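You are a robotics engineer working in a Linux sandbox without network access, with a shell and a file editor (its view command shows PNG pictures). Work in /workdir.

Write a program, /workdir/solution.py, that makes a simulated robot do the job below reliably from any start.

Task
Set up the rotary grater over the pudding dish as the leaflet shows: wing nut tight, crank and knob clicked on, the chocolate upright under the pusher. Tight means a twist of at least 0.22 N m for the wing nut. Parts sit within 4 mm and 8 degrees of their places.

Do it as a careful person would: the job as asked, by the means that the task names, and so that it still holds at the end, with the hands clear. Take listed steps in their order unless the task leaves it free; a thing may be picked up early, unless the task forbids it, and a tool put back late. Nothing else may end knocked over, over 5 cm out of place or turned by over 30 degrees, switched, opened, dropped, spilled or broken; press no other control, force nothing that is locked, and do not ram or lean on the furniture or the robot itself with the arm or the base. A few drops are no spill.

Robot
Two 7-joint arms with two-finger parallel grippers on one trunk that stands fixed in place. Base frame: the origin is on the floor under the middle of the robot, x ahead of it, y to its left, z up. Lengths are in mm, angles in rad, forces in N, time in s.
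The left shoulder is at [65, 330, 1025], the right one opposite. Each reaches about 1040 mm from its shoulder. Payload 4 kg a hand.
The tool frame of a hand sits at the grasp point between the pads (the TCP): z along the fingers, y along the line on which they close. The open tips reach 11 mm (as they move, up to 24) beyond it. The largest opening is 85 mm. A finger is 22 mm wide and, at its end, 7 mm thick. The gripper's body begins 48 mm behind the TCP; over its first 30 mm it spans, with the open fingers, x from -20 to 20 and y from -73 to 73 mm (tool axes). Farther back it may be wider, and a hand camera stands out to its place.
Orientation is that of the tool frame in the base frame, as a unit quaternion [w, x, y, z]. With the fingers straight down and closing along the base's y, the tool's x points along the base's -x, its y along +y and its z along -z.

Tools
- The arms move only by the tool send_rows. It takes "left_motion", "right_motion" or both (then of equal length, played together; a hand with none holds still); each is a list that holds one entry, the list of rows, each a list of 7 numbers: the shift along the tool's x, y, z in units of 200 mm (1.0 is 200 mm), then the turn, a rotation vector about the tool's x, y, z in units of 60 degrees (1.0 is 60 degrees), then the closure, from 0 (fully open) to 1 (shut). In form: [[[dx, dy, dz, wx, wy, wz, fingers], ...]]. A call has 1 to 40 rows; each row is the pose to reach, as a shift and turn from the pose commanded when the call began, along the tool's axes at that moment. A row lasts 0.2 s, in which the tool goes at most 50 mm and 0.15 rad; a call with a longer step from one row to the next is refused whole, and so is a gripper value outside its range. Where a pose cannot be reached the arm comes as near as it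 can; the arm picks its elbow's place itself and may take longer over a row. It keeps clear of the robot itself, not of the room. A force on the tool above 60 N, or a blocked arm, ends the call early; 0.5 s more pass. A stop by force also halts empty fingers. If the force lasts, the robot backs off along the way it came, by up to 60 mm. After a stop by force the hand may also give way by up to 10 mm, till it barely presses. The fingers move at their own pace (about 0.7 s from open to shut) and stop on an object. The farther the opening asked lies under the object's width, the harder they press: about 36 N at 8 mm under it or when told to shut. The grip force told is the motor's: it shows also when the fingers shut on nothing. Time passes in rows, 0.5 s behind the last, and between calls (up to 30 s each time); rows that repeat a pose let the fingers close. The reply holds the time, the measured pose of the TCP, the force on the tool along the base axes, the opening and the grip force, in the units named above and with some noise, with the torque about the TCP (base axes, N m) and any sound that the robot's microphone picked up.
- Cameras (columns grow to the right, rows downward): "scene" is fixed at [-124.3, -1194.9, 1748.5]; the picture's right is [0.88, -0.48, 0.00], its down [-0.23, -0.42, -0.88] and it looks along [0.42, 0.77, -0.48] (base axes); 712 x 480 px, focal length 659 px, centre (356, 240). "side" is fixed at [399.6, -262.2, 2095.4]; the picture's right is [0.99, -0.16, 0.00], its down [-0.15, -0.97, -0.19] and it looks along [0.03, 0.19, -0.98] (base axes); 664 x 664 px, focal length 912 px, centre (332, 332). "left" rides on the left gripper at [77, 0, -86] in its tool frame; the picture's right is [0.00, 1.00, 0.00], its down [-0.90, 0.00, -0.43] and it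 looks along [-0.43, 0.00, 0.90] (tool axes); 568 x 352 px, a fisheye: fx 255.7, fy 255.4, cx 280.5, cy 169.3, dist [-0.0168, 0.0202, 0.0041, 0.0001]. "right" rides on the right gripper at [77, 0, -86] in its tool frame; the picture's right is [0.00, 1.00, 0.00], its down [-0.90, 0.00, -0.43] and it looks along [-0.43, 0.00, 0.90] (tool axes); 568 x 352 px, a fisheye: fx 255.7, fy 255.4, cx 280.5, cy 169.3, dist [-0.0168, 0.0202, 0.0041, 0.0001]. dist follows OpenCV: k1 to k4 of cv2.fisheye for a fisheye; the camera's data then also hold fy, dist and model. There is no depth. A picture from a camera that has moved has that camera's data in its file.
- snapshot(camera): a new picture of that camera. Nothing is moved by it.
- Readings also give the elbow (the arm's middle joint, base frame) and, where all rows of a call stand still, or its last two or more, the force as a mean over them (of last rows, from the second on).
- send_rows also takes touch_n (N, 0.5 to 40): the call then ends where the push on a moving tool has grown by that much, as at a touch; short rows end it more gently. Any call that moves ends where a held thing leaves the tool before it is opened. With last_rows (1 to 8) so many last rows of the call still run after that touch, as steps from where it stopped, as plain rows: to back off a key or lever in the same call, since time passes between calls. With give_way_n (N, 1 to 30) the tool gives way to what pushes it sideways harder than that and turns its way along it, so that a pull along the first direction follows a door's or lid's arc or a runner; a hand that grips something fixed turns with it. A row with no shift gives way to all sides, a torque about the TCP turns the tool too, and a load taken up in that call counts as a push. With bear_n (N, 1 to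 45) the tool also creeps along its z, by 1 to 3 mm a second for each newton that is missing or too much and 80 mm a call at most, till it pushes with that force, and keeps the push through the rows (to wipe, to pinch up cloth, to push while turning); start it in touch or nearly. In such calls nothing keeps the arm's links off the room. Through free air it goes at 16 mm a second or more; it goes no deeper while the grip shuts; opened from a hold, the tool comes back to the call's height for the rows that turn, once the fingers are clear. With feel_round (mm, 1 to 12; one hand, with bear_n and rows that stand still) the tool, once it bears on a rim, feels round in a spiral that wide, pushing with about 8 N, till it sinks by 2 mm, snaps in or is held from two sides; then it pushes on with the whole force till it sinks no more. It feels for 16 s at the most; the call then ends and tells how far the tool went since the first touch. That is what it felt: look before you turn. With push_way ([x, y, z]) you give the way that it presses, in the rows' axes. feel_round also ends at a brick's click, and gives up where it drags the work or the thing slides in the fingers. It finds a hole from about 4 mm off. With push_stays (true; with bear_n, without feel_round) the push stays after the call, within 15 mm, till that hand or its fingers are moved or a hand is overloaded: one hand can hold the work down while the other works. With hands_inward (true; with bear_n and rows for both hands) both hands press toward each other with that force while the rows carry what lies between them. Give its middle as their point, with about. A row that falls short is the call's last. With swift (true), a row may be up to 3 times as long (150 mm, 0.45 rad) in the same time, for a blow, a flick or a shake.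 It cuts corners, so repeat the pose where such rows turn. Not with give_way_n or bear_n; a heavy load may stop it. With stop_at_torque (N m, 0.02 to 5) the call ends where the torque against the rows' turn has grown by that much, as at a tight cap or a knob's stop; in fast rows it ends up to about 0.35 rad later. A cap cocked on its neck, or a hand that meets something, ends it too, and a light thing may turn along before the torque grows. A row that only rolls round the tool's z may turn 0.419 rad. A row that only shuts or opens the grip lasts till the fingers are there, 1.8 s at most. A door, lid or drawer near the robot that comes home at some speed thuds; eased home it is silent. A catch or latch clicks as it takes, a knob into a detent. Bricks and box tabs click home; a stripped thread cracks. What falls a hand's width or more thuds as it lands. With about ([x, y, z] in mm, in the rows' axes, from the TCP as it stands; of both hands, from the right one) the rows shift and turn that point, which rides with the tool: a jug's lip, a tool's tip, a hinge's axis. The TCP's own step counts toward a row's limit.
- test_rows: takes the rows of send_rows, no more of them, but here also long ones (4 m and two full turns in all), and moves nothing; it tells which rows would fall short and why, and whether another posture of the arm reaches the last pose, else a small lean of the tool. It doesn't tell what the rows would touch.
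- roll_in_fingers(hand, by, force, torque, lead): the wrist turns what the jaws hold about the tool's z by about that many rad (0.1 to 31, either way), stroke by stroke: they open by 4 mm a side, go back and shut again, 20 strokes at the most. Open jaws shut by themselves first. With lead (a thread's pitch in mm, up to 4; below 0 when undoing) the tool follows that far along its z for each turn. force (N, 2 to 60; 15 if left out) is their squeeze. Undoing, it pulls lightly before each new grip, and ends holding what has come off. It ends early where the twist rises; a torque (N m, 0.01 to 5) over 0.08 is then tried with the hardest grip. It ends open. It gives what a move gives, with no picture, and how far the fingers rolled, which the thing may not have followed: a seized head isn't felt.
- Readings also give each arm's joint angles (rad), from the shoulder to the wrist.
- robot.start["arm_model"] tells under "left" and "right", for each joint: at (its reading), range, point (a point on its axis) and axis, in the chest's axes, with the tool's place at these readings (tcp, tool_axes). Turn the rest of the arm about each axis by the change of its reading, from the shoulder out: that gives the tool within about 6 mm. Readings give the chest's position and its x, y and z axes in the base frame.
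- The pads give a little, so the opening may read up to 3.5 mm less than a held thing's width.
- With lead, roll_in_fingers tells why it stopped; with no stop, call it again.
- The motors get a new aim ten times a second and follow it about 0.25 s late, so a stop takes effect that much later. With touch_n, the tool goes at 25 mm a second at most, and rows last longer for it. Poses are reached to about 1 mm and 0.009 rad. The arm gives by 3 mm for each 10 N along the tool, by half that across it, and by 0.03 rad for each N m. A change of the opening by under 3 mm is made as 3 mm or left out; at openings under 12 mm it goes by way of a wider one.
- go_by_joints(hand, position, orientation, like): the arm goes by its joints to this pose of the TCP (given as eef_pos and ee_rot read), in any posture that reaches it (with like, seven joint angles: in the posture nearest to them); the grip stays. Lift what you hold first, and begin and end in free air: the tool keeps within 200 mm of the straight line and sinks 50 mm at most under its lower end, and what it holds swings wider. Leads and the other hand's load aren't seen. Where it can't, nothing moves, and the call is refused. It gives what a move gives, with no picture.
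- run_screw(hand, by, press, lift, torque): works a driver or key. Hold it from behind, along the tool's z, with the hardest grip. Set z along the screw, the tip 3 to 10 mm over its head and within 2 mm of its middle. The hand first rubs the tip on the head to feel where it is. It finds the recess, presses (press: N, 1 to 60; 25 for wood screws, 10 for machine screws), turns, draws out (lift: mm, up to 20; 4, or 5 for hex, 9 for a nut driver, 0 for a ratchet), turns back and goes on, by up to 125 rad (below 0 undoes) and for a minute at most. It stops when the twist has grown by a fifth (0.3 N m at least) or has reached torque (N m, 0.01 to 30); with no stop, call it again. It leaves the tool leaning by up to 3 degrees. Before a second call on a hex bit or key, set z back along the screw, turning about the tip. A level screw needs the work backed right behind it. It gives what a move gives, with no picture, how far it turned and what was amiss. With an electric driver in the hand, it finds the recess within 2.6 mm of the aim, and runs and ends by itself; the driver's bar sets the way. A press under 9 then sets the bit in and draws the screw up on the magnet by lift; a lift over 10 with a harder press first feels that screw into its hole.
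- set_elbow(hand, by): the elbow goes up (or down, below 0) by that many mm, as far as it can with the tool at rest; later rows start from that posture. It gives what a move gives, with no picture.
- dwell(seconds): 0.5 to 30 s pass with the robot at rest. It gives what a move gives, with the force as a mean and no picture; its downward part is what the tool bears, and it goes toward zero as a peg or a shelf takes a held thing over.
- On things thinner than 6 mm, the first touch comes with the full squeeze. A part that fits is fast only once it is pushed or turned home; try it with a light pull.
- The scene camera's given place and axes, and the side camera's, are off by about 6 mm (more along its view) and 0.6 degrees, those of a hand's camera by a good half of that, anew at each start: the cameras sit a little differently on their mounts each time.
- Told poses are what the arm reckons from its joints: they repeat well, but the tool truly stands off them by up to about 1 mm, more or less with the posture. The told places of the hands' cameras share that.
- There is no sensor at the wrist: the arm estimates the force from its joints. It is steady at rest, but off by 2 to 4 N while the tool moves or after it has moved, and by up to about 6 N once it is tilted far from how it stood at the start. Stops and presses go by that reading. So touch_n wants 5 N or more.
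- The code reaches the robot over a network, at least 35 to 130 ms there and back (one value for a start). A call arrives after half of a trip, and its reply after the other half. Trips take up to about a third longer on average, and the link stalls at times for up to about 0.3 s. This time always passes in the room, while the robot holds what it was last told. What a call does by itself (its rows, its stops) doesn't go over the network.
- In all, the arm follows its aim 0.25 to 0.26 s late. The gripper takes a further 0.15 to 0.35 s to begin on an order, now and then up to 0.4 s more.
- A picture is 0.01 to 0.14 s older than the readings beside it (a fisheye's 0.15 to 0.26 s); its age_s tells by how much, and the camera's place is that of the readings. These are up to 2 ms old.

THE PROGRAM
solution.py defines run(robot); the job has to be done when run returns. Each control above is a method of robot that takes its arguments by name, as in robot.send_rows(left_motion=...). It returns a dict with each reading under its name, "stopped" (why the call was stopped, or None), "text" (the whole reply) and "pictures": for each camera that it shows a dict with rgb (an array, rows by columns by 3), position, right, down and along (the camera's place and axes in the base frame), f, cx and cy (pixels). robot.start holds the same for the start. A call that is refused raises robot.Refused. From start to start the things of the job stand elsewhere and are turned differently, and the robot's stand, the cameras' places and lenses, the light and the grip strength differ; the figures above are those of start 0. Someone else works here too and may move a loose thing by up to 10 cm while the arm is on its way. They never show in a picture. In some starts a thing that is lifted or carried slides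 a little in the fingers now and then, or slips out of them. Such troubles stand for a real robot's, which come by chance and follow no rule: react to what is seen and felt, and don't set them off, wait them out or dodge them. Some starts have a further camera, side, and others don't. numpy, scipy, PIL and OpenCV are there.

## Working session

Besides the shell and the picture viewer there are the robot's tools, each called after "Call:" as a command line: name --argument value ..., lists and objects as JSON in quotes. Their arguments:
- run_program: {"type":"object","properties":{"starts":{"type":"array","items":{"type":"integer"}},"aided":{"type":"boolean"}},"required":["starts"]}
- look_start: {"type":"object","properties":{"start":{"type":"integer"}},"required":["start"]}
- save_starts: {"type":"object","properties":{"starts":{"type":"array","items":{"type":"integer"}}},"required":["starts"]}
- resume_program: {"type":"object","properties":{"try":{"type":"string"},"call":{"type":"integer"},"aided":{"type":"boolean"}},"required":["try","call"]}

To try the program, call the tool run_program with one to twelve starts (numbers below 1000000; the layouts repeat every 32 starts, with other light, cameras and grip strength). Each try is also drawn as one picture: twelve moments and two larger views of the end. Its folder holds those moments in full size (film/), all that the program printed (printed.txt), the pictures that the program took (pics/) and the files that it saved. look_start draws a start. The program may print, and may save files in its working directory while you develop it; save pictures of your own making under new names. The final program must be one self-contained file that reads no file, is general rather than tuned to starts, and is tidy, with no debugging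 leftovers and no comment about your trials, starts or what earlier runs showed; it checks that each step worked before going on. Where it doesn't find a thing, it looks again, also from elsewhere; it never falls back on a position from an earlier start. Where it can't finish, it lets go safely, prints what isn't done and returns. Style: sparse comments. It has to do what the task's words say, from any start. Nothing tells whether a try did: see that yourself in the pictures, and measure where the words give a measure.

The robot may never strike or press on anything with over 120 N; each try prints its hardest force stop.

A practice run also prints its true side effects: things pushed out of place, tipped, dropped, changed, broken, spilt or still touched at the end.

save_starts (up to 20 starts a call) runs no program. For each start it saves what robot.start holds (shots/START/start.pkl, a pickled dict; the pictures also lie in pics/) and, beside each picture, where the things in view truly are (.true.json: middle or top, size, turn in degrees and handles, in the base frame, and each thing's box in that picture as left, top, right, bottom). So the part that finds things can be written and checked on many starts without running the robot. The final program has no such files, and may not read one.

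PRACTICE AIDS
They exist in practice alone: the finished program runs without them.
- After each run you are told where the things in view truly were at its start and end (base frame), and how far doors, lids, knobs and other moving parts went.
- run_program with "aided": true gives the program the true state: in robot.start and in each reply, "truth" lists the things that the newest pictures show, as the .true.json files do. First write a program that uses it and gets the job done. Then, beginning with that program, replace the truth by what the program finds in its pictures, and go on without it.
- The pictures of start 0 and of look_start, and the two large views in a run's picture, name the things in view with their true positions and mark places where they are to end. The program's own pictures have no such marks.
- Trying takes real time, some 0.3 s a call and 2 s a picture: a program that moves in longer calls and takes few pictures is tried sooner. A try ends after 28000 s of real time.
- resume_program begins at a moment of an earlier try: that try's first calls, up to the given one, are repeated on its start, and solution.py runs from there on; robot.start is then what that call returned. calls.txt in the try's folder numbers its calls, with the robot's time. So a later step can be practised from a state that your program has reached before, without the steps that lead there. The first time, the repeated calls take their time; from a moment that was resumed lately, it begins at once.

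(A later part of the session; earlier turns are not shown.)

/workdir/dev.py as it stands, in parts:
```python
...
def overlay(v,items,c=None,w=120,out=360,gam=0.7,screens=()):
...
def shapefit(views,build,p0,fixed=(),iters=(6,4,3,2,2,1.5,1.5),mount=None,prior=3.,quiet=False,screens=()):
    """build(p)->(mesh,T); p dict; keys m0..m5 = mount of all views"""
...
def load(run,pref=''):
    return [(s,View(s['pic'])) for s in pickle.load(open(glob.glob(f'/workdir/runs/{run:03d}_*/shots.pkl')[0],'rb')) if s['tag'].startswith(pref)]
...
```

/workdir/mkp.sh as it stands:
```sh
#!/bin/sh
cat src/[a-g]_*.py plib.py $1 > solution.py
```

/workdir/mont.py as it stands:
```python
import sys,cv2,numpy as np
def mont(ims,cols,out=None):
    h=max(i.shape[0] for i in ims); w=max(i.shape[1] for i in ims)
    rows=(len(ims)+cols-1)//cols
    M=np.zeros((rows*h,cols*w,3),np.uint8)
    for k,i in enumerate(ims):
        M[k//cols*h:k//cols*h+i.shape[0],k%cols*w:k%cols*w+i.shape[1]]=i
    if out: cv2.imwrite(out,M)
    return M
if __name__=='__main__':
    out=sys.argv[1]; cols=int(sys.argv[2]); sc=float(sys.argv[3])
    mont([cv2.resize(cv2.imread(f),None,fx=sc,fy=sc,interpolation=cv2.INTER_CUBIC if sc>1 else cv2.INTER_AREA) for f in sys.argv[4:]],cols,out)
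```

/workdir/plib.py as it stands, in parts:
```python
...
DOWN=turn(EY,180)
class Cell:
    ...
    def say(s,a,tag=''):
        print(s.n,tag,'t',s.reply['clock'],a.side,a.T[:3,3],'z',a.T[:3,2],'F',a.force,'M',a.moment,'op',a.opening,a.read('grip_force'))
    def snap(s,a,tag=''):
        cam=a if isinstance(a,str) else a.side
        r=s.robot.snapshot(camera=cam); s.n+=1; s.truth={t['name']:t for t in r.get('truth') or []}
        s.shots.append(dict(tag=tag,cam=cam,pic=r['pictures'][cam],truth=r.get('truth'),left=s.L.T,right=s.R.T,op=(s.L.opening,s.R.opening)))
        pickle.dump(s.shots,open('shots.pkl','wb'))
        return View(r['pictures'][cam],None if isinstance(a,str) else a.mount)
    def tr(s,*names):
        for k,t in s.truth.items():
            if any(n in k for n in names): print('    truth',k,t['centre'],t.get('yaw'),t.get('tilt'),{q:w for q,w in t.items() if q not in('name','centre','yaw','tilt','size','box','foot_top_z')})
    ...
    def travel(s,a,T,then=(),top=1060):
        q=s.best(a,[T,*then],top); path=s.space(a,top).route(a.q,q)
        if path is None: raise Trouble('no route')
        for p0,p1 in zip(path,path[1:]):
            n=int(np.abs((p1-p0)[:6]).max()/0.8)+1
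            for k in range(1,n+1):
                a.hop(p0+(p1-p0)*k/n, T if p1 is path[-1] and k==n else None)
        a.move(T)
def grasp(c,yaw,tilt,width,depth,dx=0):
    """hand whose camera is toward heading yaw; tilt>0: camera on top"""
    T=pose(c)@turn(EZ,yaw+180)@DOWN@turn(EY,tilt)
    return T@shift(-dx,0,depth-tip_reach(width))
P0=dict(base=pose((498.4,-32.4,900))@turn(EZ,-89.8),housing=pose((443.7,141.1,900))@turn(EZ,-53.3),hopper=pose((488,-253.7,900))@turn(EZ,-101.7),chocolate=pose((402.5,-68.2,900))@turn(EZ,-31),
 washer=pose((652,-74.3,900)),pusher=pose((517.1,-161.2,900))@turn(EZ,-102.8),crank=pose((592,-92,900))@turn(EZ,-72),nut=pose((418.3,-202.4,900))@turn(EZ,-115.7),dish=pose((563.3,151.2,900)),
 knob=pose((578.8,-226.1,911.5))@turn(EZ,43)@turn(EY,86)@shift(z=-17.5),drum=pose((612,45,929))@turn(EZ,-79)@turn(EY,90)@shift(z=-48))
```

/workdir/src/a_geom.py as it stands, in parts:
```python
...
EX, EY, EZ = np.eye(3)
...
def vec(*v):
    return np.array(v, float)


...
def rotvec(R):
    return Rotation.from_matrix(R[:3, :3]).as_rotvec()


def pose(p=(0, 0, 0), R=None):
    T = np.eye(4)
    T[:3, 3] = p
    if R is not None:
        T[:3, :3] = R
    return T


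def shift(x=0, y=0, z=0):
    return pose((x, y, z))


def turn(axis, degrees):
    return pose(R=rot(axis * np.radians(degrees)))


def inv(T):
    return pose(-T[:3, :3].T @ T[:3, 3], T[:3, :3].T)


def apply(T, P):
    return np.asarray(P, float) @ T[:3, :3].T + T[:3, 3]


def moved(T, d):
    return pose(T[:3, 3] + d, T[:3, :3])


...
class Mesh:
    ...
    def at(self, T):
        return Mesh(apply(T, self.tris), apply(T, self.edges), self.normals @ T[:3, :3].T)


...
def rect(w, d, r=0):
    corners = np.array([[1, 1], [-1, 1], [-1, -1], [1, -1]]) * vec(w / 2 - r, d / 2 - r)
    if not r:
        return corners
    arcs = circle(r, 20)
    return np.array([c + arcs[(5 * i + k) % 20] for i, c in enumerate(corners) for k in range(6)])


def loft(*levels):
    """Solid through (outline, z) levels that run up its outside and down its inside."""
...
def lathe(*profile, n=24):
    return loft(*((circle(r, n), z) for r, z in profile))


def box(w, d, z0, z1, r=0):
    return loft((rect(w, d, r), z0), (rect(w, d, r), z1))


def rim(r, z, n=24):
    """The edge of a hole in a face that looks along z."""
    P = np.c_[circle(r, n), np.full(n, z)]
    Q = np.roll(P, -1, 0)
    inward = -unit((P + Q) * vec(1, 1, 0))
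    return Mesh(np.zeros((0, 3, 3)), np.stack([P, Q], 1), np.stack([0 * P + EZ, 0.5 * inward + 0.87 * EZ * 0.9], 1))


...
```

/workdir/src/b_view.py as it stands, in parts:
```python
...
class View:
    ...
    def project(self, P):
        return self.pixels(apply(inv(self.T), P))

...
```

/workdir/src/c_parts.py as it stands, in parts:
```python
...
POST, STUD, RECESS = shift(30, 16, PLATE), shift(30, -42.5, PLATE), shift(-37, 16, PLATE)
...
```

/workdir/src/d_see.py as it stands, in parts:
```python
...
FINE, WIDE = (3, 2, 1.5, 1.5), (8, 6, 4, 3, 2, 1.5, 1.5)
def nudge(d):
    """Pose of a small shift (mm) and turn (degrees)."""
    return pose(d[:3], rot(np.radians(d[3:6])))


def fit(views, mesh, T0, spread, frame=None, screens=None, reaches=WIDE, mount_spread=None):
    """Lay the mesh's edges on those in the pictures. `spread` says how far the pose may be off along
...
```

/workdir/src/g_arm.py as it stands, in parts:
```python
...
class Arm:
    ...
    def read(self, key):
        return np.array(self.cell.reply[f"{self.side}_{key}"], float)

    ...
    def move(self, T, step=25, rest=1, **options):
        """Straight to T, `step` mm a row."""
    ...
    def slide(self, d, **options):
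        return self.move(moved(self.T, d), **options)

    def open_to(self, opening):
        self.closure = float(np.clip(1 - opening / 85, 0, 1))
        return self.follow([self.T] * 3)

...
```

Call:
run_program --starts '[0]' --aided true

```text
start 0: the program ran to its end; ended at 53 s after 38 calls; force stops 0; side effects: gr housing is still touched; picture: runs/010_start0/film.png
truly, at the start (base frame, mm): grater base middle [499.0, -32.0, 927.0], turned -90.0 degrees; grater housing middle [428.0, 128.0, 965.0], turned -53.0 degrees; thick washer middle [652.0, -74.0, 904.0], turned -180.0 degrees; pudding dish middle [564.0, 151.0, 918.0], turned -103.0 degrees; grater drum middle [612.0, 45.0, 929.0], turned -87.0 degrees; grater hopper middle [489.0, -254.0, 920.0], turned -102.0 degrees; chocolate chunk middle [403.0, -68.0, 915.0], turned -31.0 degrees; grater pusher middle [517.0, -161.0, 928.0], turned -103.0 degrees; wing nut middle [419.0, -202.0, 909.0], turned -116.0 degrees; grater crank middle [600.0, -114.0, 915.0], turned -72.0 degrees; crank knob middle [579.0, -226.0, 912.0], turned -137.0 degrees; drum rest middle [612.0, 48.0, 906.0], turned -79.0 degrees; fridge door middle [311.0, 531.0, 1262.0], turned to 0.0 degrees (shut 0.0, open 112.0)
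truly, at the end (base frame, mm): grater base middle [499.0, -32.0, 927.0], turned -90.0 degrees; grater housing middle [493.0, -64.0, 983.0], turned -90.0 degrees; thick washer middle [652.0, -74.0, 904.0], turned -180.0 degrees; pudding dish middle [564.0, 151.0, 918.0], turned -103.0 degrees; grater drum middle [612.0, 45.0, 929.0], turned -87.0 degrees; grater hopper middle [489.0, -254.0, 920.0], turned -102.0 degrees; chocolate chunk middle [403.0, -68.0, 915.0], turned -31.0 degrees; grater pusher middle [517.0, -161.0, 928.0], turned -103.0 degrees; wing nut middle [419.0, -202.0, 909.0], turned -116.0 degrees; grater crank middle [600.0, -114.0, 915.0], turned -72.0 degrees; crank knob middle [579.0, -226.0, 912.0], turned -137.0 degrees; drum rest middle [612.0, 48.0, 906.0], turned -79.0 degrees; grater leaflet middle [795.0, -52.0, 1033.0], turned -91.0 degrees; top left drawer unit drawer middle [578.0, -42.0, 780.0], slid to 0.0 (shut 0.0, open 470.0); fridge door middle [311.0, 531.0, 1262.0], turned to 0.0 degrees (shut 0.0, open 112.0); small burner cap middle [569.0, -452.0, 931.0], turned -90.0 degrees
truly, parts that move: fridge door turns from 0 (shut) to 112 (open) degrees: 0 at the start, 0 to 0 on the way, 0 at the end; top left drawer unit drawer slides from 0 (shut) to 470 (open) mm: 0 at the start, 0 to 0 on the way, 0 at the end
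 z [ 0. -0. -1.] F [-1.1  3.4  4.3] M [-0.52 -0.27  0.  ] op 34.6 35.4
16 lift t 30.7 right [ 444.6  142.5 1108. ] z [ 0. -0. -1.] F [-0.1  2.2 -0.7] M [-0.19 -0.17 -0.07] op 34.6 35.3
    truth grater housing [428.0, 128.0, 1034.0] -53.0 0 {}
    truth grater base [499.0, -32.0, 927.0] -90.0 0 {}
    truth grater housing [494.0, -64.0, 1043.0] -89.0 0 {}
21 hover2 t 35.3 right [ 515.1  -61.9 1096.3] z [-0.   -0.01 -1.  ] F [-3.5  1.6  0. ] M [-0.13 -0.42 -0.02] op 34.6 35.6
housing 0.41379310344827586 [[ 1.    0.   -0.01 -0.2 ]
 [-0.    1.    0.01 -0.17]
 [ 0.01 -0.01  1.    0.06]
 [ 0.    0.    0.    1.  ]]
base 0.961038961038961 [[ 1.   -0.   -0.   -0.12]
 [ 0.    1.   -0.   -0.04]
 [ 0.    0.    1.   -0.54]
 [ 0.    0.    0.    1.  ]]
22 down0 t 36.7 right [ 515.5  -61.9 1092.8] z [-0.   -0.01 -1.  ] F [-1.3  0.6 -0.9] M [-0.04 -0.08  0.  ] op 34.6 35.4
23 down1 t 37.9 right [ 515.6  -61.8 1089.4] z [-0.   -0.01 -1.  ] F [-1.3  0.5 -1. ] M [ 0.05 -0.1  -0.08] op 34.6 35.2
24 down2 t 39.1 right [ 515.1  -62.4 1086.3] z [ 0.   -0.01 -1.  ] F [-1.5  0.3 -0.4] M [-0.25 -0.3  -0.13] op 34.6 35.7
25 down3 t 40.3 right [ 514.8  -62.8 1082.9] z [ 0. -0. -1.] F [-2.7  1.  -1.3] M [-0.21 -0.33 -0.02] op 34.6 35.1
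26 down4 t 41.5 right [ 515.2  -62.  1080.7] z [ 0.01 -0.01 -1.  ] F [-1.5  1.4 -0.5] M [-0.48 -0.2  -0.01] op 34.6 35.0
27 down5 t 42.7 right [ 515.2  -62.7 1076.9] z [ 0. -0. -1.] F [-2.1  1.6  1.6] M [-0.45 -0.37 -0.02] op 34.6 35.8
28 down6 t 43.9 right [ 515.1  -62.7 1073.6] z [ 0. -0. -1.] F [-1.   1.9 -1. ] M [-0.34 -0.25 -0.08] op 34.6 35.3
29 down7 t 45.0 right [ 515.5  -62.3 1069.8] z [ 0. -0. -1.] F [-3.   1.7 -0.5] M [-0.46 -0.48  0.14] op 34.6 35.4
30 down8 t 46.2 right [ 514.8  -62.3 1067.6] z [ 0. -0. -1.] F [-2.7  0.2  0.4] M [-0.17 -0.47  0.03] op 34.6 35.2
31 down9 t 47.4 right [ 514.7  -62.6 1063.8] z [ 0. -0. -1.] F [-1.9  0.7 -2.1] M [-0.24 -0.24  0.06] op 34.6 35.5
32 down10 t 48.6 right [ 515.3  -62.2 1061.1] z [ 0. -0. -1.] F [-1.8  0.7 -0.7] M [-0.42 -0.21  0.15] op 34.6 35.9
33 down11 t 49.8 right [ 515.7  -62.5 1057.6] z [ 0. -0. -1.] F [-1.8  0.   1.2] M [-0.24 -0.16  0.14] op 34.6 35.7
34 down12 t 51.0 right [ 515.2  -62.6 1056.8] z [ 0. -0. -1.] F [-1.6 -0.3  4.7] M [-0.08 -0.06  0.1 ] op 34.6 35.3
35 down13 t 52.2 right [ 515.1  -62.6 1056.7] z [ 0. -0. -1.] F [-3.2 -2.4 10.6] M [ 0.   -0.05  0.11] op 34.6 35.7
    truth grater base [499.0, -32.0, 927.0] -90.0 0 {}
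    truth grater housing [493.0, -64.0, 983.0] -90.0 0 {}
```

```bash
cd /workdir; cat >> plib.py <<'E'
def aim(c,yaw,down,dist):
    """camera looks at c from dist, along heading yaw, `down` degrees below level (camera on top)"""
    T=turn(EZ,yaw+180)@DOWN@turn(EY,90-down+25.5)
    return pose(vec(*c)-T[:3,:3]@(vec(77,0,-86)+dist*vec(-0.43,0,0.903)),T[:3,:3])
def aimu(c,yaw,down,dist):
    """same, camera underneath"""
    T=turn(EZ,yaw)@DOWN@turn(EY,-(90-down)+25.5)
    return pose(vec(*c)-T[:3,:3]@(vec(77,0,-86)+dist*vec(-0.43,0,0.903)),T[:3,:3])
E
cat > p2.py <<'E'
def run(robot):
    c=Cell(robot); R,L=c.R,c.L
    B=P0['base']; H=B@POST
    R.slide(EZ*2); R.open_to(85); R.slide(EZ*80)
    for yaw,down,z in ((90,85,120),(90,50,100),(135,50,100),(45,50,100),(0,85,120),(0,50,100),(0,25,80),(-45,45,100),(90,20,80),(45,25,80)):
        T=aimu(apply(H,(0,0,z)),yaw,down,190 if down>60 else 200)
        try: c.travel(R,T); R.move(T,rest=2); c.snap(R,f'h{yaw}_{down}')
        except Exception as e: print(yaw,down,repr(e))
    W=P0['washer']
    G=grasp(apply(W,(0,0,4)),35,30,21.6,0); G=grasp(apply(W,(0,0,1.3)),35,30,21.6,-2,-7.5)
    c.travel(R,moved(G,EZ*70),[G]); R.open_to(40); c.snap(R,'wpre'); R.move(moved(G,EZ*15)); R.move(G,step=5); c.say(R,'at'); c.snap(R,'wat'); R.open_to(0); c.say(R,'grip'); c.snap(R,'wgrip')
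    held=inv(R.T)@W
    R.slide(EZ*70,step=15); c.say(R,'lift'); c.snap(R,'wlift'); c.tr('washer')
    goal=B@STUD@shift(z=6)@turn(EZ,89.8-35)@inv(held)
    c.travel(R,moved(goal,EZ*70),[goal]); c.snap(R,'whover')
    R.move(moved(goal,EZ*22),step=10); R.move(moved(goal,EZ*22),rest=2); v=c.snap(R,'whover2'); c.say(R,'hover2'); c.tr('washer')
E
./mkp.sh p2.py
```

```text
(no output)
```

Call:
resume_program --try "010_start0" --call 35 --aided true

```text
start 0: the program ran to its end; ended at 158 s after 70 calls; force stops 0; side effects: gr spacer is still touched; picture: runs/011_start0/film.png
truly, at the start (base frame, mm): grater base middle [499.0, -32.0, 927.0], turned -90.0 degrees; grater housing middle [428.0, 128.0, 965.0], turned -53.0 degrees; thick washer middle [652.0, -74.0, 904.0], turned -180.0 degrees; pudding dish middle [564.0, 151.0, 918.0], turned -103.0 degrees; grater drum middle [612.0, 45.0, 929.0], turned -87.0 degrees; grater hopper middle [489.0, -254.0, 920.0], turned -102.0 degrees; chocolate chunk middle [403.0, -68.0, 915.0], turned -31.0 degrees; grater pusher middle [517.0, -161.0, 928.0], turned -103.0 degrees; wing nut middle [419.0, -202.0, 909.0], turned -116.0 degrees; grater crank middle [600.0, -114.0, 915.0], turned -72.0 degrees; crank knob middle [579.0, -226.0, 912.0], turned -137.0 degrees; drum rest middle [612.0, 48.0, 906.0], turned -79.0 degrees; fridge door middle [311.0, 531.0, 1262.0], turned to 0.0 degrees (shut 0.0, open 112.0)
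truly, at the end (base frame, mm): grater base middle [499.0, -32.0, 927.0], turned -90.0 degrees; grater housing middle [493.0, -64.0, 983.0], turned -90.0 degrees; thick washer middle [456.0, -63.0, 951.0], turned 145.0 degrees; pudding dish middle [564.0, 151.0, 918.0], turned -103.0 degrees; grater drum middle [612.0, 45.0, 929.0], turned -87.0 degrees; grater hopper middle [489.0, -254.0, 920.0], turned -102.0 degrees; chocolate chunk middle [403.0, -68.0, 915.0], turned -31.0 degrees; grater pusher middle [517.0, -161.0, 928.0], turned -103.0 degrees; wing nut middle [419.0, -202.0, 909.0], turned -116.0 degrees; grater crank middle [600.0, -114.0, 915.0], turned -72.0 degrees; crank knob middle [579.0, -226.0, 912.0], turned -137.0 degrees; drum rest middle [612.0, 48.0, 906.0], turned -79.0 degrees; top left drawer unit drawer middle [578.0, -42.0, 780.0], slid to 0.0 (shut 0.0, open 470.0); fridge door middle [311.0, 531.0, 1262.0], turned to 0.0 degrees (shut 0.0, open 112.0); grater leaflet middle [795.0, -52.0, 1033.0], turned -91.0 degrees; second left drawer unit drawer middle [578.0, -42.0, 636.0], slid to 0.0 (shut 0.0, open 470.0)
truly, parts that move: fridge door turns from 0 (shut) to 112 (open) degrees: 0 at the start, 0 to 0 on the way, 0 at the end; top left drawer unit drawer slides from 0 (shut) to 470 (open) mm: 0 at the start, 0 to 0 on the way, 0 at the end; second left drawer unit drawer slides from 0 (shut) to 470 (open) mm: 0 at the start, 0 to 0 on the way, 0 at the end
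   posture [ 0.81  0.82  0.4   0.44  0.02  2.1  -2.06] slack -0.05 clear [98.39]
90 85 Refused('it found no way there; nothing moved')
   posture [ 0.54  0.41  0.34  1.19 -0.38  1.51 -1.78] slack 0.53 clear [153.14]
   posture [ 0.25  0.66 -0.24  0.76 -0.1   1.81 -1.25] slack 0.23 clear [113.4]
   posture [ 1.09  0.32  0.9   1.41 -0.39  1.32 -2.54] slack 0.51 clear [93.93]
0 85 ValueError('attempt to get argmax of an empty sequence')
   posture [ 0.04  0.46 -1.03  1.32 -2.53 -1.44 -1.03] slack 0.52 clear [210.4]
   posture [ 0.24  0.18 -0.83  1.9  -2.21 -0.95 -1.54] slack 0.63 clear [161.77]
   posture [ 0.65  0.51 -0.3   1.08 -2.66 -1.62 -1.68] slack 0.39 clear [130.96]
   posture [-0.72  1.19 -1.87  1.56 -2.41 -1.22  0.64] slack 0.64 clear [65.14]
   posture [-0.97  0.5  -1.73  2.01 -2.42 -0.59 -0.31] slack 0.52 clear [170.87]
   posture [-0.31  1.12 -1.69  1.47 -1.71 -1.29  2.52] slack 0.54 clear [61.71]
56 at t 143.9 right [646.9 -78.2 927.4] z [ 0.41  0.29 -0.86] F [-0.3  1.3  3.1] M [-0.19  0.11 -0.12] op 40.3 0.0
58 grip t 145.8 right [646.9 -78.2 927.4] z [ 0.41  0.29 -0.86] F [-0.3  1.3  3.1] M [-0.18  0.1  -0.12] op 20.8 35.7
60 lift t 147.7 right [647.1 -77.1 998.2] z [ 0.41  0.29 -0.86] F [-0.8  0.4  0.1] M [ 0.18 -0.03 -0.21] op 20.8 35.5
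    truth thick washer [653.0, -74.0, 975.0] 180.0 0 {}
   posture [-0.1   0.68 -1.55  1.85 -1.9  -1.41  1.4 ] slack 0.63 clear [115.4]
69 hover2 t 157.6 right [449.2 -63.  974.2] z [ 0.51 -0.01 -0.86] F [-0.5  2.2  0.4] M [-0.03 -0.12  0.  ] op 20.8 35.9
    truth thick washer [456.0, -63.0, 951.0] 145.0 1 {}
```

```bash
cd /workdir; python - <<'E'
exec(open('dev.py').read())
L=load(11); print([s['tag'] for s,v in L])
mont([v.pic['rgb'][...,::-1] for s,v in L],3,'v/a.png')
E
```

```text
['h90_50', 'h135_50', 'h45_50', 'h0_50', 'h0_25', 'h-45_45', 'h90_20', 'h45_25', 'wpre', 'wat', 'wgrip', 'wlift', 'whover', 'whover2']
```

View /workdir/v/a.png

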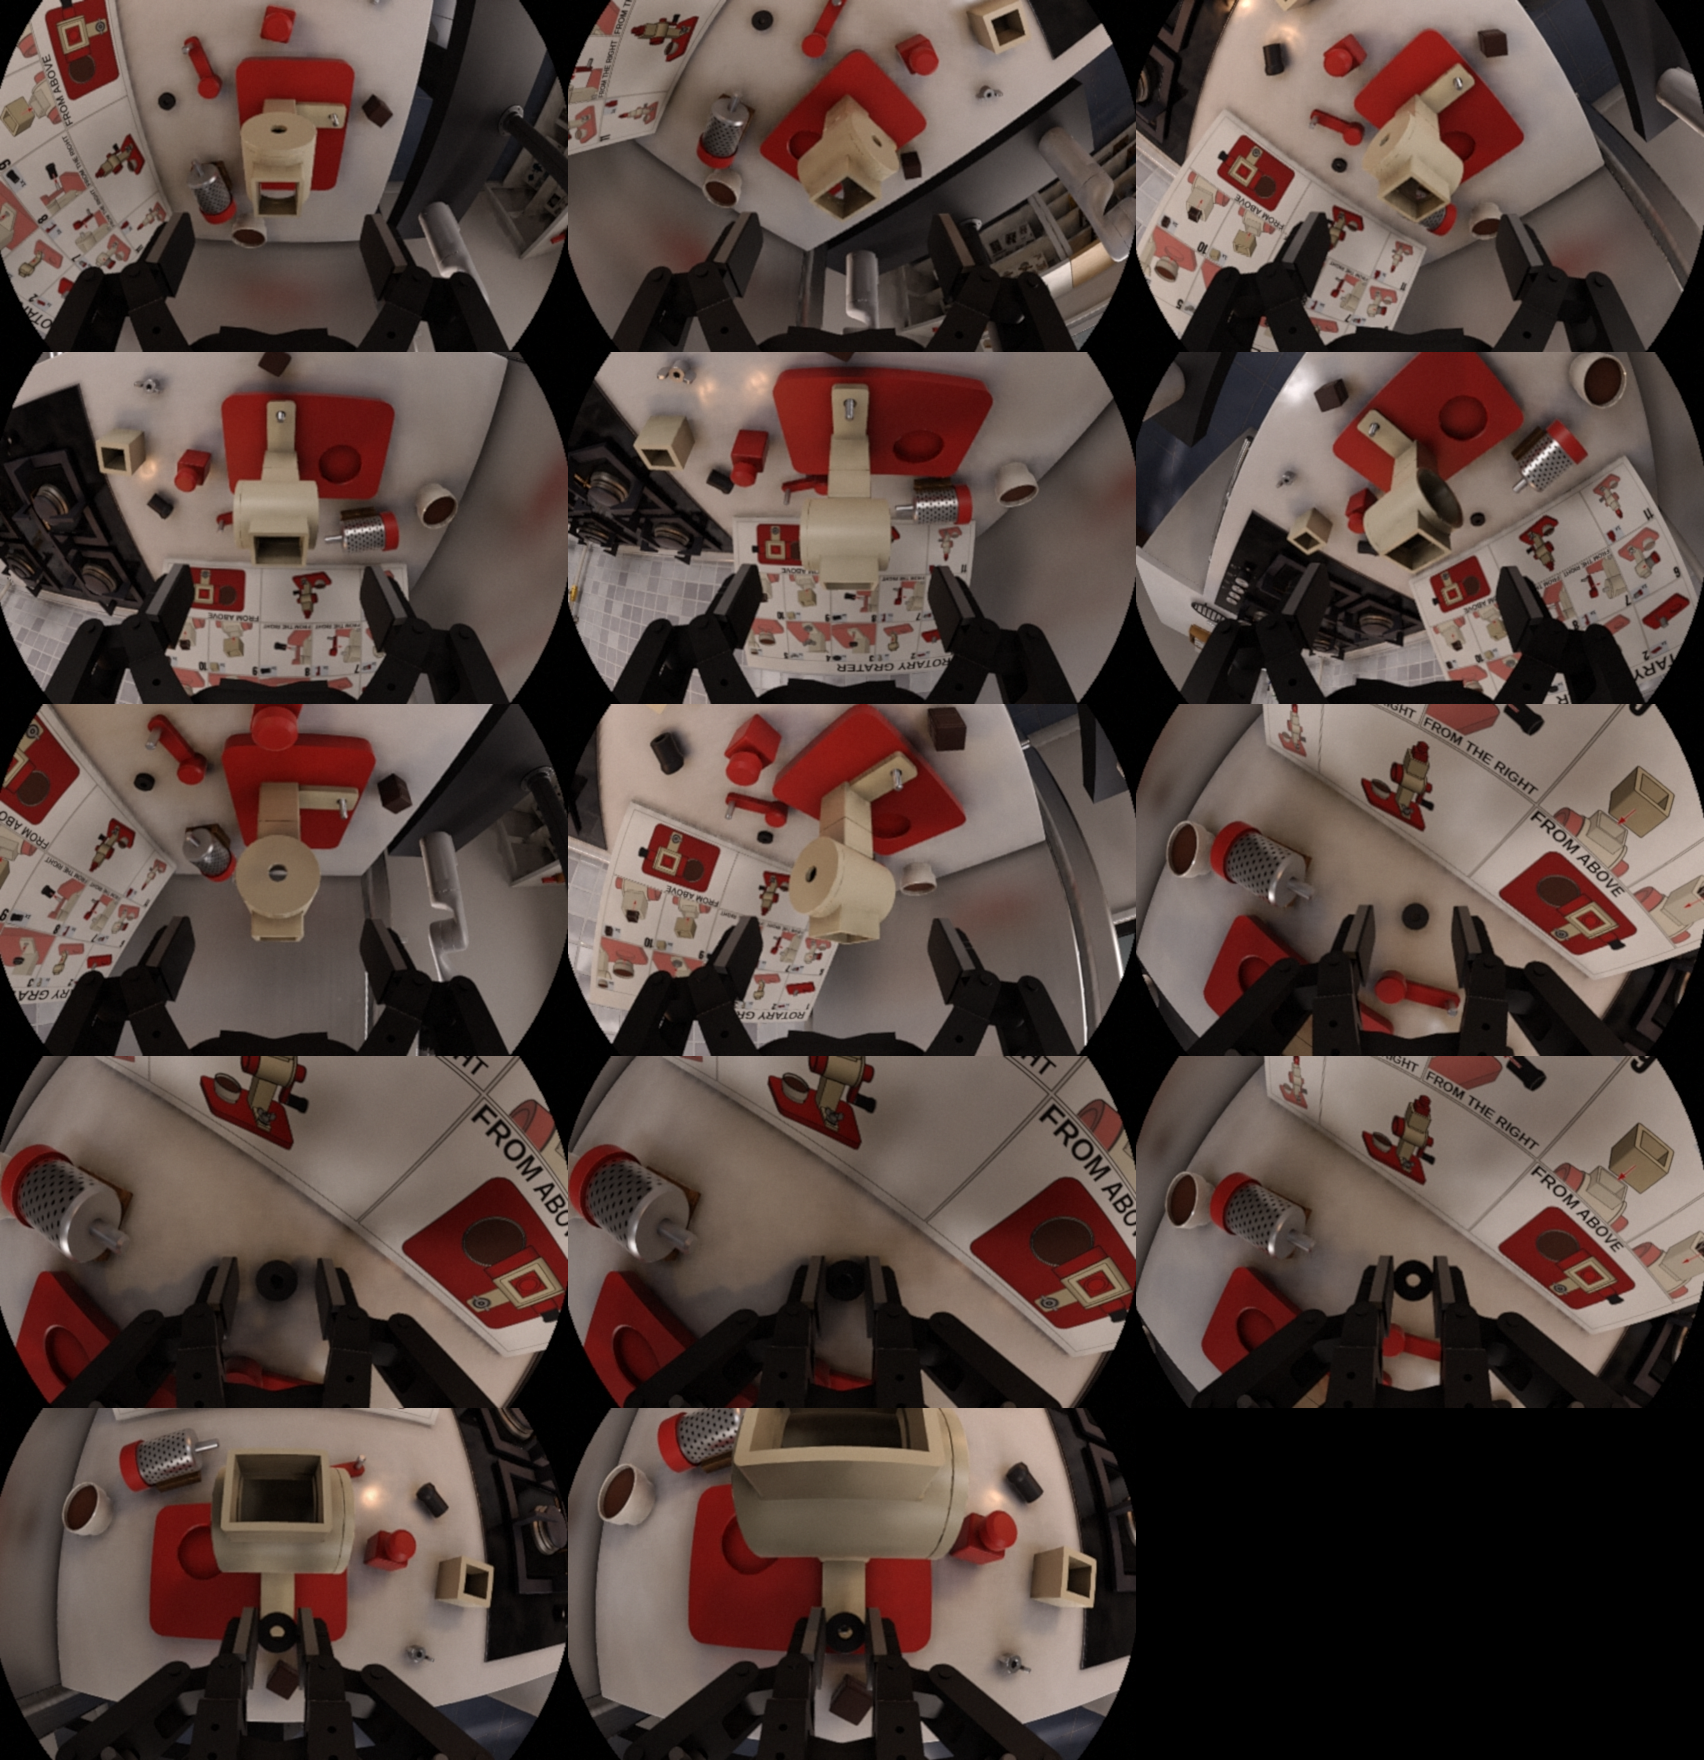

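```bash
cd /workdir; cat > m3.py <<'E'
exec(open('dev.py').read()); exec(open('plib.py').read())
M0=nudge(vec(1.52,-1.6,-0.31,-0.04,0.1,-0.77))
L=[x for x in load(11) if x[0]['tag'][0]=='h' or x[0]['tag'].startswith('whover')]; V=[v for s,v in L]
for v in V: v.mount=M0
B=P0['base']
def hm(p):
    barrel = lathe((24, 25.5), (24, p['x0']), (p['R'], p['x0']), (p['R'], p['x1']), (p['rh'], p['x1']), (p['rh'], 25.5),n=36).at(shift(z=p['za'])@turn(EY,90))
    o=rect(p['nx'], p['ny'])
    neck = loft((o, 108), (o, p['nz']-p['ch']), (rect(p['nx']-2*p['cw'], p['ny']-2*p['cw']), p['nz']), (rect(p['ix'], p['iy']), p['nz']), (rect(p['ix'], p['iy']), 113)).at(shift(p['no']))
    tab = box(p['tw'], p['tl']-12, 0, p['tt']).at(shift(y=-(p['tl']+12)/2)) + rim(3.7, p['tt'], 12).at(shift(y=p['hy']))
    return box(p['c'], p['c'], 0, 63.5) + barrel + neck + tab
def bm(p):
    stud = lathe((p['sr'], -1), (p['sr'], p['sh']-2), (2, p['sh']), n=12)
    return box(p['bx'], p['by'], p['b0'], 18, p['br'])+ stud.at(shift(p['sx'],p['sy'],18)) + rim(p['rr'], 0, 32).at(shift(p['rx'],p['ry'],18))
def build(p): return bm(p)+hm(p).at(shift(p['x'],p['y'],18+p['z'])@turn(EZ,p['yaw'])),B
p=dict(x=30,y=16,z=0,yaw=0,x0=-29,x1=31.7,R=28.5,rh=6,za=89.5,nx=40,ny=35,nz=130,ch=2,cw=1,ix=33.4,iy=28.6,no=0,c=30.6,tw=26,tl=70,tt=6,hy=-58.5,
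  sr=3,sh=24,bx=180,by=124,b0=1.8,br=14,sx=30,sy=-42.5,rr=24.8,rx=-37,ry=16)
for it in range(3):
    for v in V:
        T,sh=fit([v],build(p)[0],B,vec(2,2,2,.5,.5,.5),reaches=FINE); D=inv(B)@T
        print(round(sh,2),D[:3,3],np.degrees(rotvec(D))); v.mount=inv(v.told)@B@inv(T)@v.T
    p=shapefit(V,build,p,fixed=('z','bx','by','nz','cw'),iters=(3,2,2,1.5,1.5))
ims=[overlay(v,[build(p)],c=v.project(apply(B@POST,(0,0,80))),w=170 if i<8 else 300,out=420) for i,v in enumerate(V)]
mont(ims,4,'v/a.png')
E
python m3.py | tail -12
cat > p3.py <<'E'
def run(robot):
    c=Cell(robot); R,L=c.R,c.L
    B=P0['base']; H=B@POST
    for k in range(9):
        R.slide(-EZ*3,step=3,touch_n=6); c.say(R,f'down{k}')
        if R.force[2]>6: break
    c.snap(R,'wdown'); c.tr('washer','base')
    R.open_to(35); R.slide(EZ*60); c.snap(R,'wdone'); c.tr('washer')
    N=P0['nut']
    G=grasp(apply(N,(0,0,1.5)),-115.7+180,30,16,-2,-7.5)
    c.travel(R,moved(G,EZ*70),[G]); R.open_to(35); c.snap(R,'npre'); R.move(moved(G,EZ*15)); R.move(G,step=5); c.say(R,'at'); c.snap(R,'nat'); R.open_to(0); c.say(R,'grip'); c.snap(R,'ngrip')
    held=inv(R.T)@N
    R.slide(EZ*70,step=15); c.say(R,'lift'); c.snap(R,'nlift'); c.tr('nut')
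    goal=B@STUD@shift(z=24)@turn(EZ,89.8+180+35)@inv(held)
    c.travel(R,moved(goal,EZ*60),[goal]); c.snap(R,'nhover')
    R.move(moved(goal,EZ*4),step=10); R.move(moved(goal,EZ*4),rest=2); v=c.snap(R,'nhover2'); c.say(R,'hover2'); c.tr('nut')
    for k in range(9):
        R.slide(-EZ*1.5,step=3,touch_n=6); c.say(R,f'down{k}')
        if R.force[2]>6: break
    c.snap(R,'ndown'); c.tr('nut','base')
E
./mkp.sh p3.py
```

```text
n 7270 med 0.28 {'x': 29.31, 'y': 16.07, 'z': 0.0, 'yaw': -0.04, 'x0': -28.49, 'x1': 32.74, 'R': 28.29, 'rh': 5.96, 'za': 89.68, 'nx': 39.18, 'ny': 37.24, 'nz': 130.0, 'ch': 2.11, 'cw': 1.0, 'ix': 30.89, 'iy': 28.77, 'no': 1.15, 'c': 33.01, 'tw': 27.73, 'tl': 72.11, 'tt': 6.95, 'hy': -58.12, 'sr': 2.91, 'sh': 24.54, 'bx': 180.0, 'by': 124.0, 'b0': 2.09, 'br': 14.72, 'sx': 29.66, 'sy': -42.4, 'rr': 24.86, 'rx': -37.43, 'ry': 14.99}
0.92 [0.02 0.01 0.01] [ 0.02 -0.02  0.  ]
0.67 [-0.03 -0.01 -0.06] [ 0.02 -0.03 -0.04]
0.86 [-0.08  0.04 -0.15] [-0.01  0.    0.03]
0.8 [-0.03 -0.01 -0.1 ] [-0.05  0.02 -0.02]
0.85 [-0.02 -0.09  0.03] [-0.04 -0.01  0.01]
0.63 [-0.02 -0.01 -0.03] [-0.03  0.15  0.01]
0.89 [0.11 0.01 0.01] [ 0.02 -0.01 -0.  ]
0.94 [ 0.02  0.01 -0.01] [ 0.05 -0.03  0.01]
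0.74 [-0.03 -0.05 -0.13] [-0.04  0.02 -0.03]
0.78 [ 0.   -0.05 -0.01] [-0.03 -0.02 -0.02]
n 7270 med 0.28 {'x': 29.3, 'y': 16.1, 'z': 0.0, 'yaw': -0.01, 'x0': -28.5, 'x1': 32.79, 'R': 28.29, 'rh': 5.99, 'za': 89.65, 'nx': 39.21, 'ny': 37.31, 'nz': 130.0, 'ch': 2.1, 'cw': 1.0, 'ix': 30.88, 'iy': 28.83, 'no': 1.17, 'c': 33.01, 'tw': 27.72, 'tl': 72.13, 'tt': 7.0, 'hy': -58.0, 'sr': 2.82, 'sh': 24.75, 'bx': 180.0, 'by': 124.0, 'b0': 2.18, 'br': 14.7, 'sx': 29.73, 'sy': -42.37, 'rr': 24.86, 'rx': -37.44, 'ry': 15.0}
```

View /workdir/v/a.png

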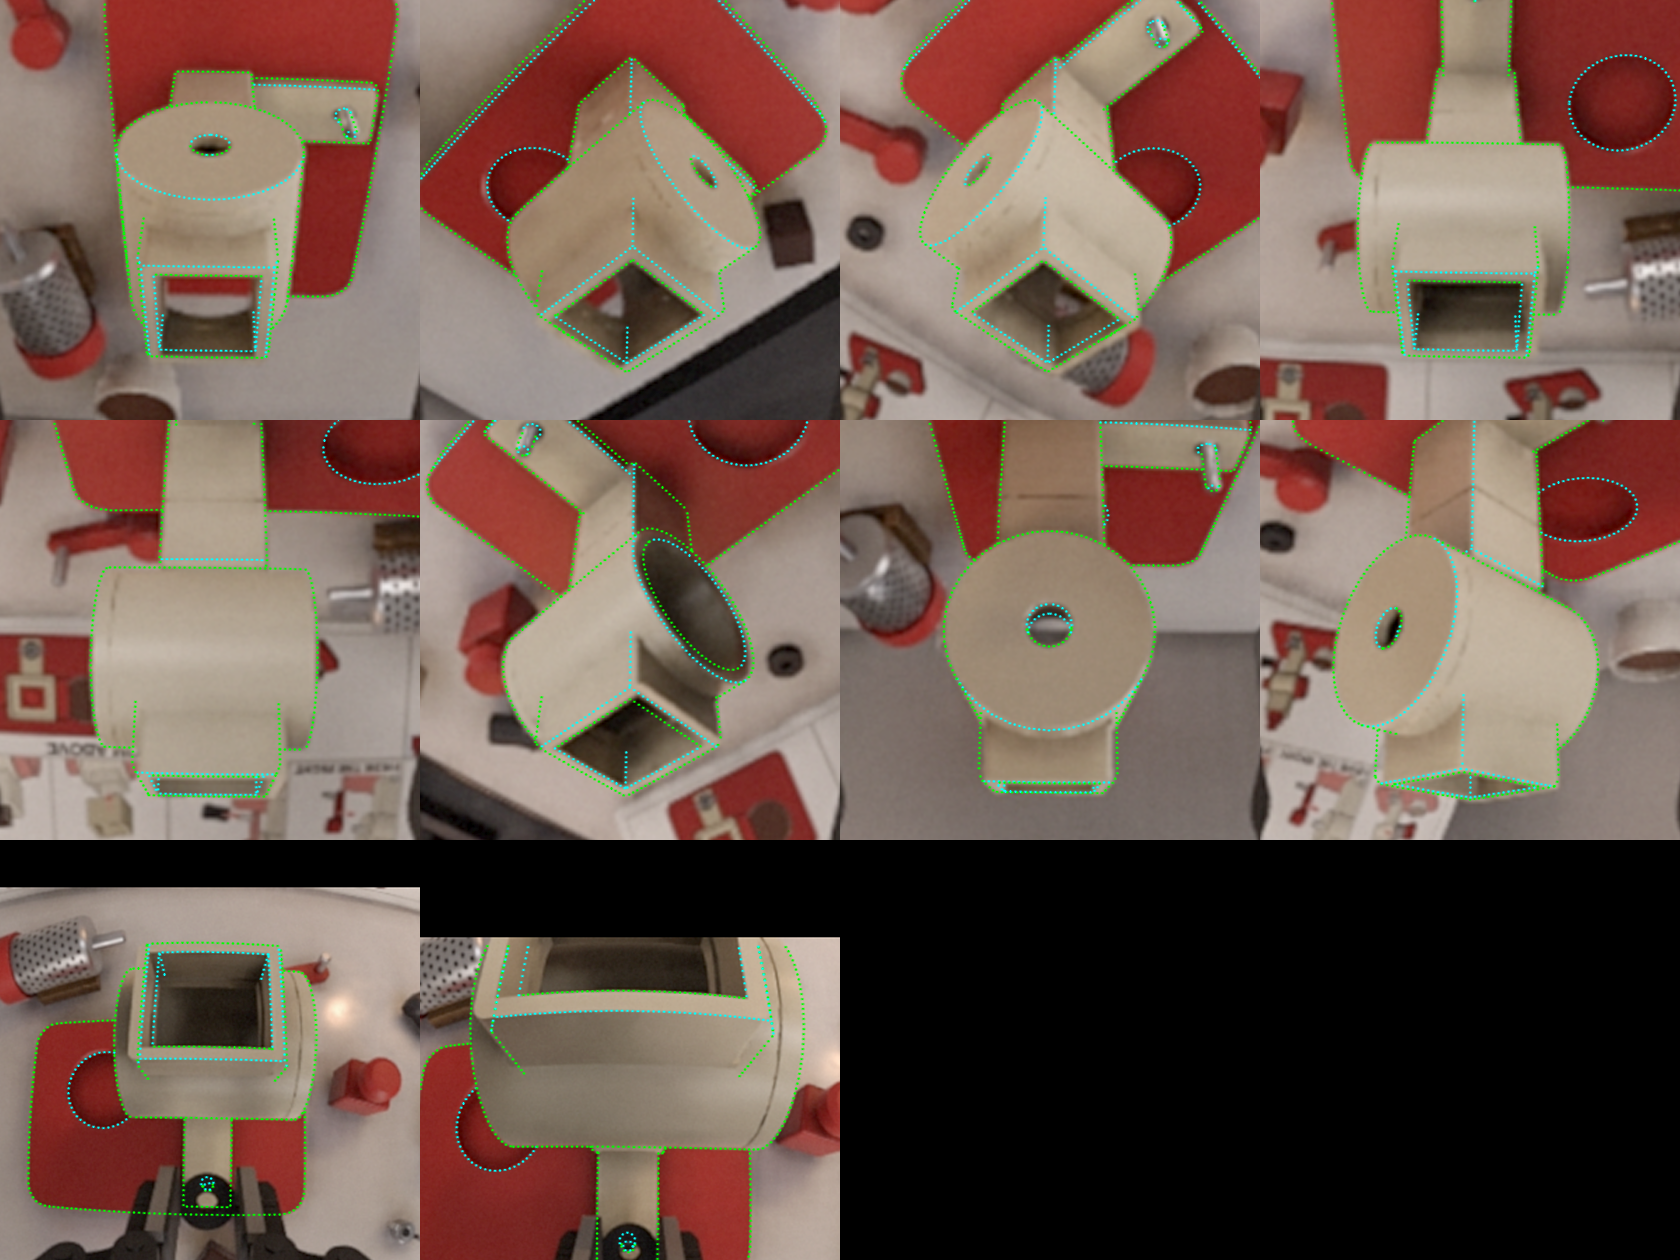

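Call:
resume_program --try "011_start0" --call 105 --aided true

```text
refused: call: 1 to 104 in that try
```

```bash
cd /workdir; sed -i "s/nx=40,ny=35,nz=130,ch=2,cw=1,ix=33.4/nx=42,ny=37,nz=130,ch=2.5,cw=1.2,ix=33.4/; s/fixed=('z','bx','by','nz','cw')/fixed=('z','bx','by','nz','cw','no')/; s/x=30,y=16/x=29.4,y=16/; s/x0=-29,x1=31.7/x0=-28.5,x1=32.5/" m3.py; python m3.py | tail -1
cat > m4.py <<'E'
s=open('m3.py').read()
s=s.replace("for v in V: v.mount=M0","""for v in V:
    v.mount=M0
    lin=(v.rgb/255)**2.2; lin=lin/np.percentile(lin.mean(2),75)*50
    r,g,b=lin.transpose(2,0,1); v.channels=np.dstack([cv2.GaussianBlur(c,(0,0),.6) for c in ((r+g+b)/3,(r-g)*.6,g-b)])
""")
exec(s)
E
python m4.py | tail -11
```

```text
n 7283 med 0.28 {'x': 29.2, 'y': 16.1, 'z': 0.0, 'yaw': 0.05, 'x0': -28.24, 'x1': 33.01, 'R': 28.26, 'rh': 5.98, 'za': 89.62, 'nx': 42.59, 'ny': 37.59, 'nz': 130.0, 'ch': 3.98, 'cw': 1.2, 'ix': 33.73, 'iy': 28.76, 'no': 0.0, 'c': 33.03, 'tw': 27.69, 'tl': 72.2, 'tt': 6.91, 'hy': -59.36, 'sr': 2.81, 'sh': 24.53, 'bx': 180.0, 'by': 124.0, 'b0': 2.16, 'br': 14.79, 'sx': 29.76, 'sy': -42.36, 'rr': 24.85, 'rx': -37.43, 'ry': 14.99}
0.87 [0.03 0.03 0.1 ] [0.03 0.03 0.01]
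0.77 [0.03 0.09 0.04] [ 0.01 -0.01 -0.06]
0.85 [ 0.01 -0.   -0.  ] [ 0.02 -0.    0.06]
0.82 [0.01 0.02 0.  ] [ 0.03 -0.03  0.04]
0.85 [ 0.    0.03 -0.02] [-0.04 -0.02  0.  ]
0.76 [-0.03  0.    0.03] [ 0.02  0.01 -0.03]
0.88 [0.04 0.02 0.03] [ 0.02  0.04 -0.  ]
0.89 [0.02 0.04 0.01] [ 0.11  0.01 -0.03]
0.79 [ 0.01 -0.03  0.05] [ 0.   -0.04 -0.02]
0.75 [-0.01  0.01 -0.04] [-0.01  0.02  0.01]
n 7301 med 0.25 {'x': 29.36, 'y': 16.12, 'z': 0.0, 'yaw': -0.04, 'x0': -27.82, 'x1': 32.78, 'R': 27.91, 'rh': 6.21, 'za': 89.74, 'nx': 42.18, 'ny': 37.33, 'nz': 130.0, 'ch': 4.32, 'cw': 1.2, 'ix': 33.81, 'iy': 28.87, 'no': 0.0, 'c': 32.26, 'tw': 26.93, 'tl': 71.77, 'tt': 6.68, 'hy': -58.07, 'sr': 2.88, 'sh': 24.6, 'bx': 180.0, 'by': 124.0, 'b0': 1.68, 'br': 14.3, 'sx': 30.03, 'sy': -41.93, 'rr': 25.0, 'rx': -37.11, 'ry': 15.12}
```

Call:
resume_program --try "011_start0" --call 104 --aided true

```text
start 0: the program ran to its end; ended at 210 s after 44 calls; force stops 1, the hardest at 74 N; side effects: gr base is still touched; gr nut is still touched; picture: runs/012_start0/film.png
truly, at the start (base frame, mm): grater base middle [499.0, -32.0, 927.0], turned -90.0 degrees; grater housing middle [428.0, 128.0, 965.0], turned -53.0 degrees; thick washer middle [652.0, -74.0, 904.0], turned -180.0 degrees; pudding dish middle [564.0, 151.0, 918.0], turned -103.0 degrees; grater drum middle [612.0, 45.0, 929.0], turned -87.0 degrees; grater hopper middle [489.0, -254.0, 920.0], turned -102.0 degrees; chocolate chunk middle [403.0, -68.0, 915.0], turned -31.0 degrees; grater pusher middle [517.0, -161.0, 928.0], turned -103.0 degrees; wing nut middle [419.0, -202.0, 909.0], turned -116.0 degrees; grater crank middle [600.0, -114.0, 915.0], turned -72.0 degrees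; crank knob middle [579.0, -226.0, 912.0], turned -137.0 degrees; drum rest middle [612.0, 48.0, 906.0], turned -79.0 degrees; fridge door middle [311.0, 531.0, 1262.0], turned to 0.0 degrees (shut 0.0, open 112.0)
truly, at the end (base frame, mm): grater base middle [520.0, -51.0, 927.0], turned -107.0 degrees; grater housing middle [505.0, -81.0, 983.0], turned -107.0 degrees; thick washer middle [472.0, -68.0, 929.0], turned 121.0 degrees; pudding dish middle [564.0, 151.0, 918.0], turned -103.0 degrees; grater drum middle [619.0, 48.0, 929.0], turned -159.0 degrees; grater hopper middle [489.0, -254.0, 920.0], turned -102.0 degrees; chocolate chunk middle [403.0, -68.0, 915.0], turned -31.0 degrees; grater pusher middle [517.0, -163.0, 928.0], turned -105.0 degrees; wing nut middle [457.0, -62.0, 945.0], turned -145.0 degrees; grater crank middle [600.0, -114.0, 915.0], turned -72.0 degrees; crank knob middle [579.0, -226.0, 912.0], turned -137.0 degrees; drum rest middle [618.0, 50.0, 906.0], turned -71.0 degrees; top left drawer unit drawer middle [578.0, -42.0, 780.0], slid to 0.0 (shut 0.0, open 470.0); fridge door middle [311.0, 531.0, 1262.0], turned to 0.0 degrees (shut 0.0, open 112.0); grater leaflet middle [795.0, -52.0, 1033.0], turned -91.0 degrees; second left drawer unit drawer middle [578.0, -42.0, 636.0], slid to 0.0 (shut 0.0, open 470.0)
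truly, parts that move: fridge door turns from 0 (shut) to 112 (open) degrees: 0 at the start, 0 to 0 on the way, 0 at the end; top left drawer unit drawer slides from 0 (shut) to 470 (open) mm: 0 at the start, 0 to 0 on the way, 0 at the end; second left drawer unit drawer slides from 0 (shut) to 470 (open) mm: 0 at the start, 0 to 0 on the way, 0 at the end; oven mode dial turns from 0 (shut) to 270 (open) degrees: 0 at the start, 0 to 0 on the way, 0 at the end
1, the hardest at 74 N']
25 grip t 189.9 right [ 415.8 -208.3  928.3] z [ 0.21  0.45 -0.87] F [0.9 2.5 4.1] M [-0.42  0.41  0.06] op 15.8 35.7
  ! 27 send_rows None ['stops so far: 1, the hardest at 74 N']
27 lift t 191.8 right [ 416.  -208.3  998.4] z [ 0.21  0.45 -0.87] F [-1.6  0.9  0.5] M [-0.08 -0.2  -0.21] op 15.8 35.9
    truth wing nut [419.0, -202.0, 979.0] -116.0 0 {}
   posture [ 0.58  0.09  0.    1.96 -0.04  0.57  0.06] slack 0.57 clear [124.01]
  ! 29 go_by_joints None ['stops so far: 1, the hardest at 74 N']
  ! 30 go_by_joints None ['stops so far: 1, the hardest at 74 N']
  ! 31 send_rows None ['stops so far: 1, the hardest at 74 N']
  ! 33 send_rows None ['stops so far: 1, the hardest at 74 N']
  ! 34 send_rows None ['stops so far: 1, the hardest at 74 N']
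35 hover2 t 201.8 right [450.9 -66.  974.8] z [ 0.4   0.29 -0.87] F [-0.4  0.2  2.1] M [0.01 0.02 0.  ] op 15.8 35.8
    truth wing nut [457.0, -62.0, 956.0] -145.0 0 {}
  ! 36 send_rows None ['stops so far: 1, the hardest at 74 N']
36 down0 t 202.9 right [451.3 -65.9 973.6] z [ 0.4   0.29 -0.87] F [0.3 0.6 1. ] M [0.05 0.1  0.02] op 15.8 36.0
  ! 37 send_rows None ['stops so far: 1, the hardest at 74 N']
37 down1 t 203.9 right [451.5 -65.7 971.1] z [ 0.4   0.29 -0.87] F [0.2 1.  2.5] M [-0.15  0.16  0.14] op 15.8 35.5
  ! 38 send_rows None ['stops so far: 1, the hardest at 74 N']
38 down2 t 204.9 right [451.6 -65.8 970.3] z [ 0.4   0.29 -0.87] F [-1.   0.8  2.8] M [-0.15  0.03  0.14] op 15.8 36.0
  ! 39 send_rows None ['stops so far: 1, the hardest at 74 N']
39 down3 t 205.9 right [451.5 -65.5 968.9] z [ 0.4   0.29 -0.87] F [0.4 1.3 3.2] M [-0.25  0.19  0.14] op 15.8 35.2
  ! 40 send_rows None ['stops so far: 1, the hardest at 74 N']
40 down4 t 206.9 right [451.7 -65.8 966.6] z [ 0.4   0.29 -0.87] F [-0.1  2.6  3.7] M [-0.42  0.14 -0.04] op 15.8 35.9
  ! 41 send_rows None ['stops so far: 1, the hardest at 74 N']
41 down5 t 207.9 right [451.3 -65.9 965.7] z [ 0.4   0.29 -0.87] F [0.2 1.8 5.3] M [-0.37  0.22 -0.03] op 15.8 35.6
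  ! 42 send_rows None ['stops so far: 1, the hardest at 74 N']
42 down6 t 208.9 right [451.5 -65.9 964.6] z [ 0.4   0.29 -0.87] F [1.  2.1 3.6] M [-0.26  0.23 -0.01] op 15.8 35.7
  ! 43 send_rows None ['stops so far: 1, the hardest at 74 N']
43 down7 t 209.9 right [451.5 -65.5 964.1] z [ 0.4   0.29 -0.87] F [-0.1  2.   6.4] M [-0.27  0.16 -0.03] op 15.8 35.7
    truth grater base [520.0, -51.0, 927.0] -107.0 0 {}
    truth wing nut [457.0, -62.0, 945.0] -145.0 0 {}
```

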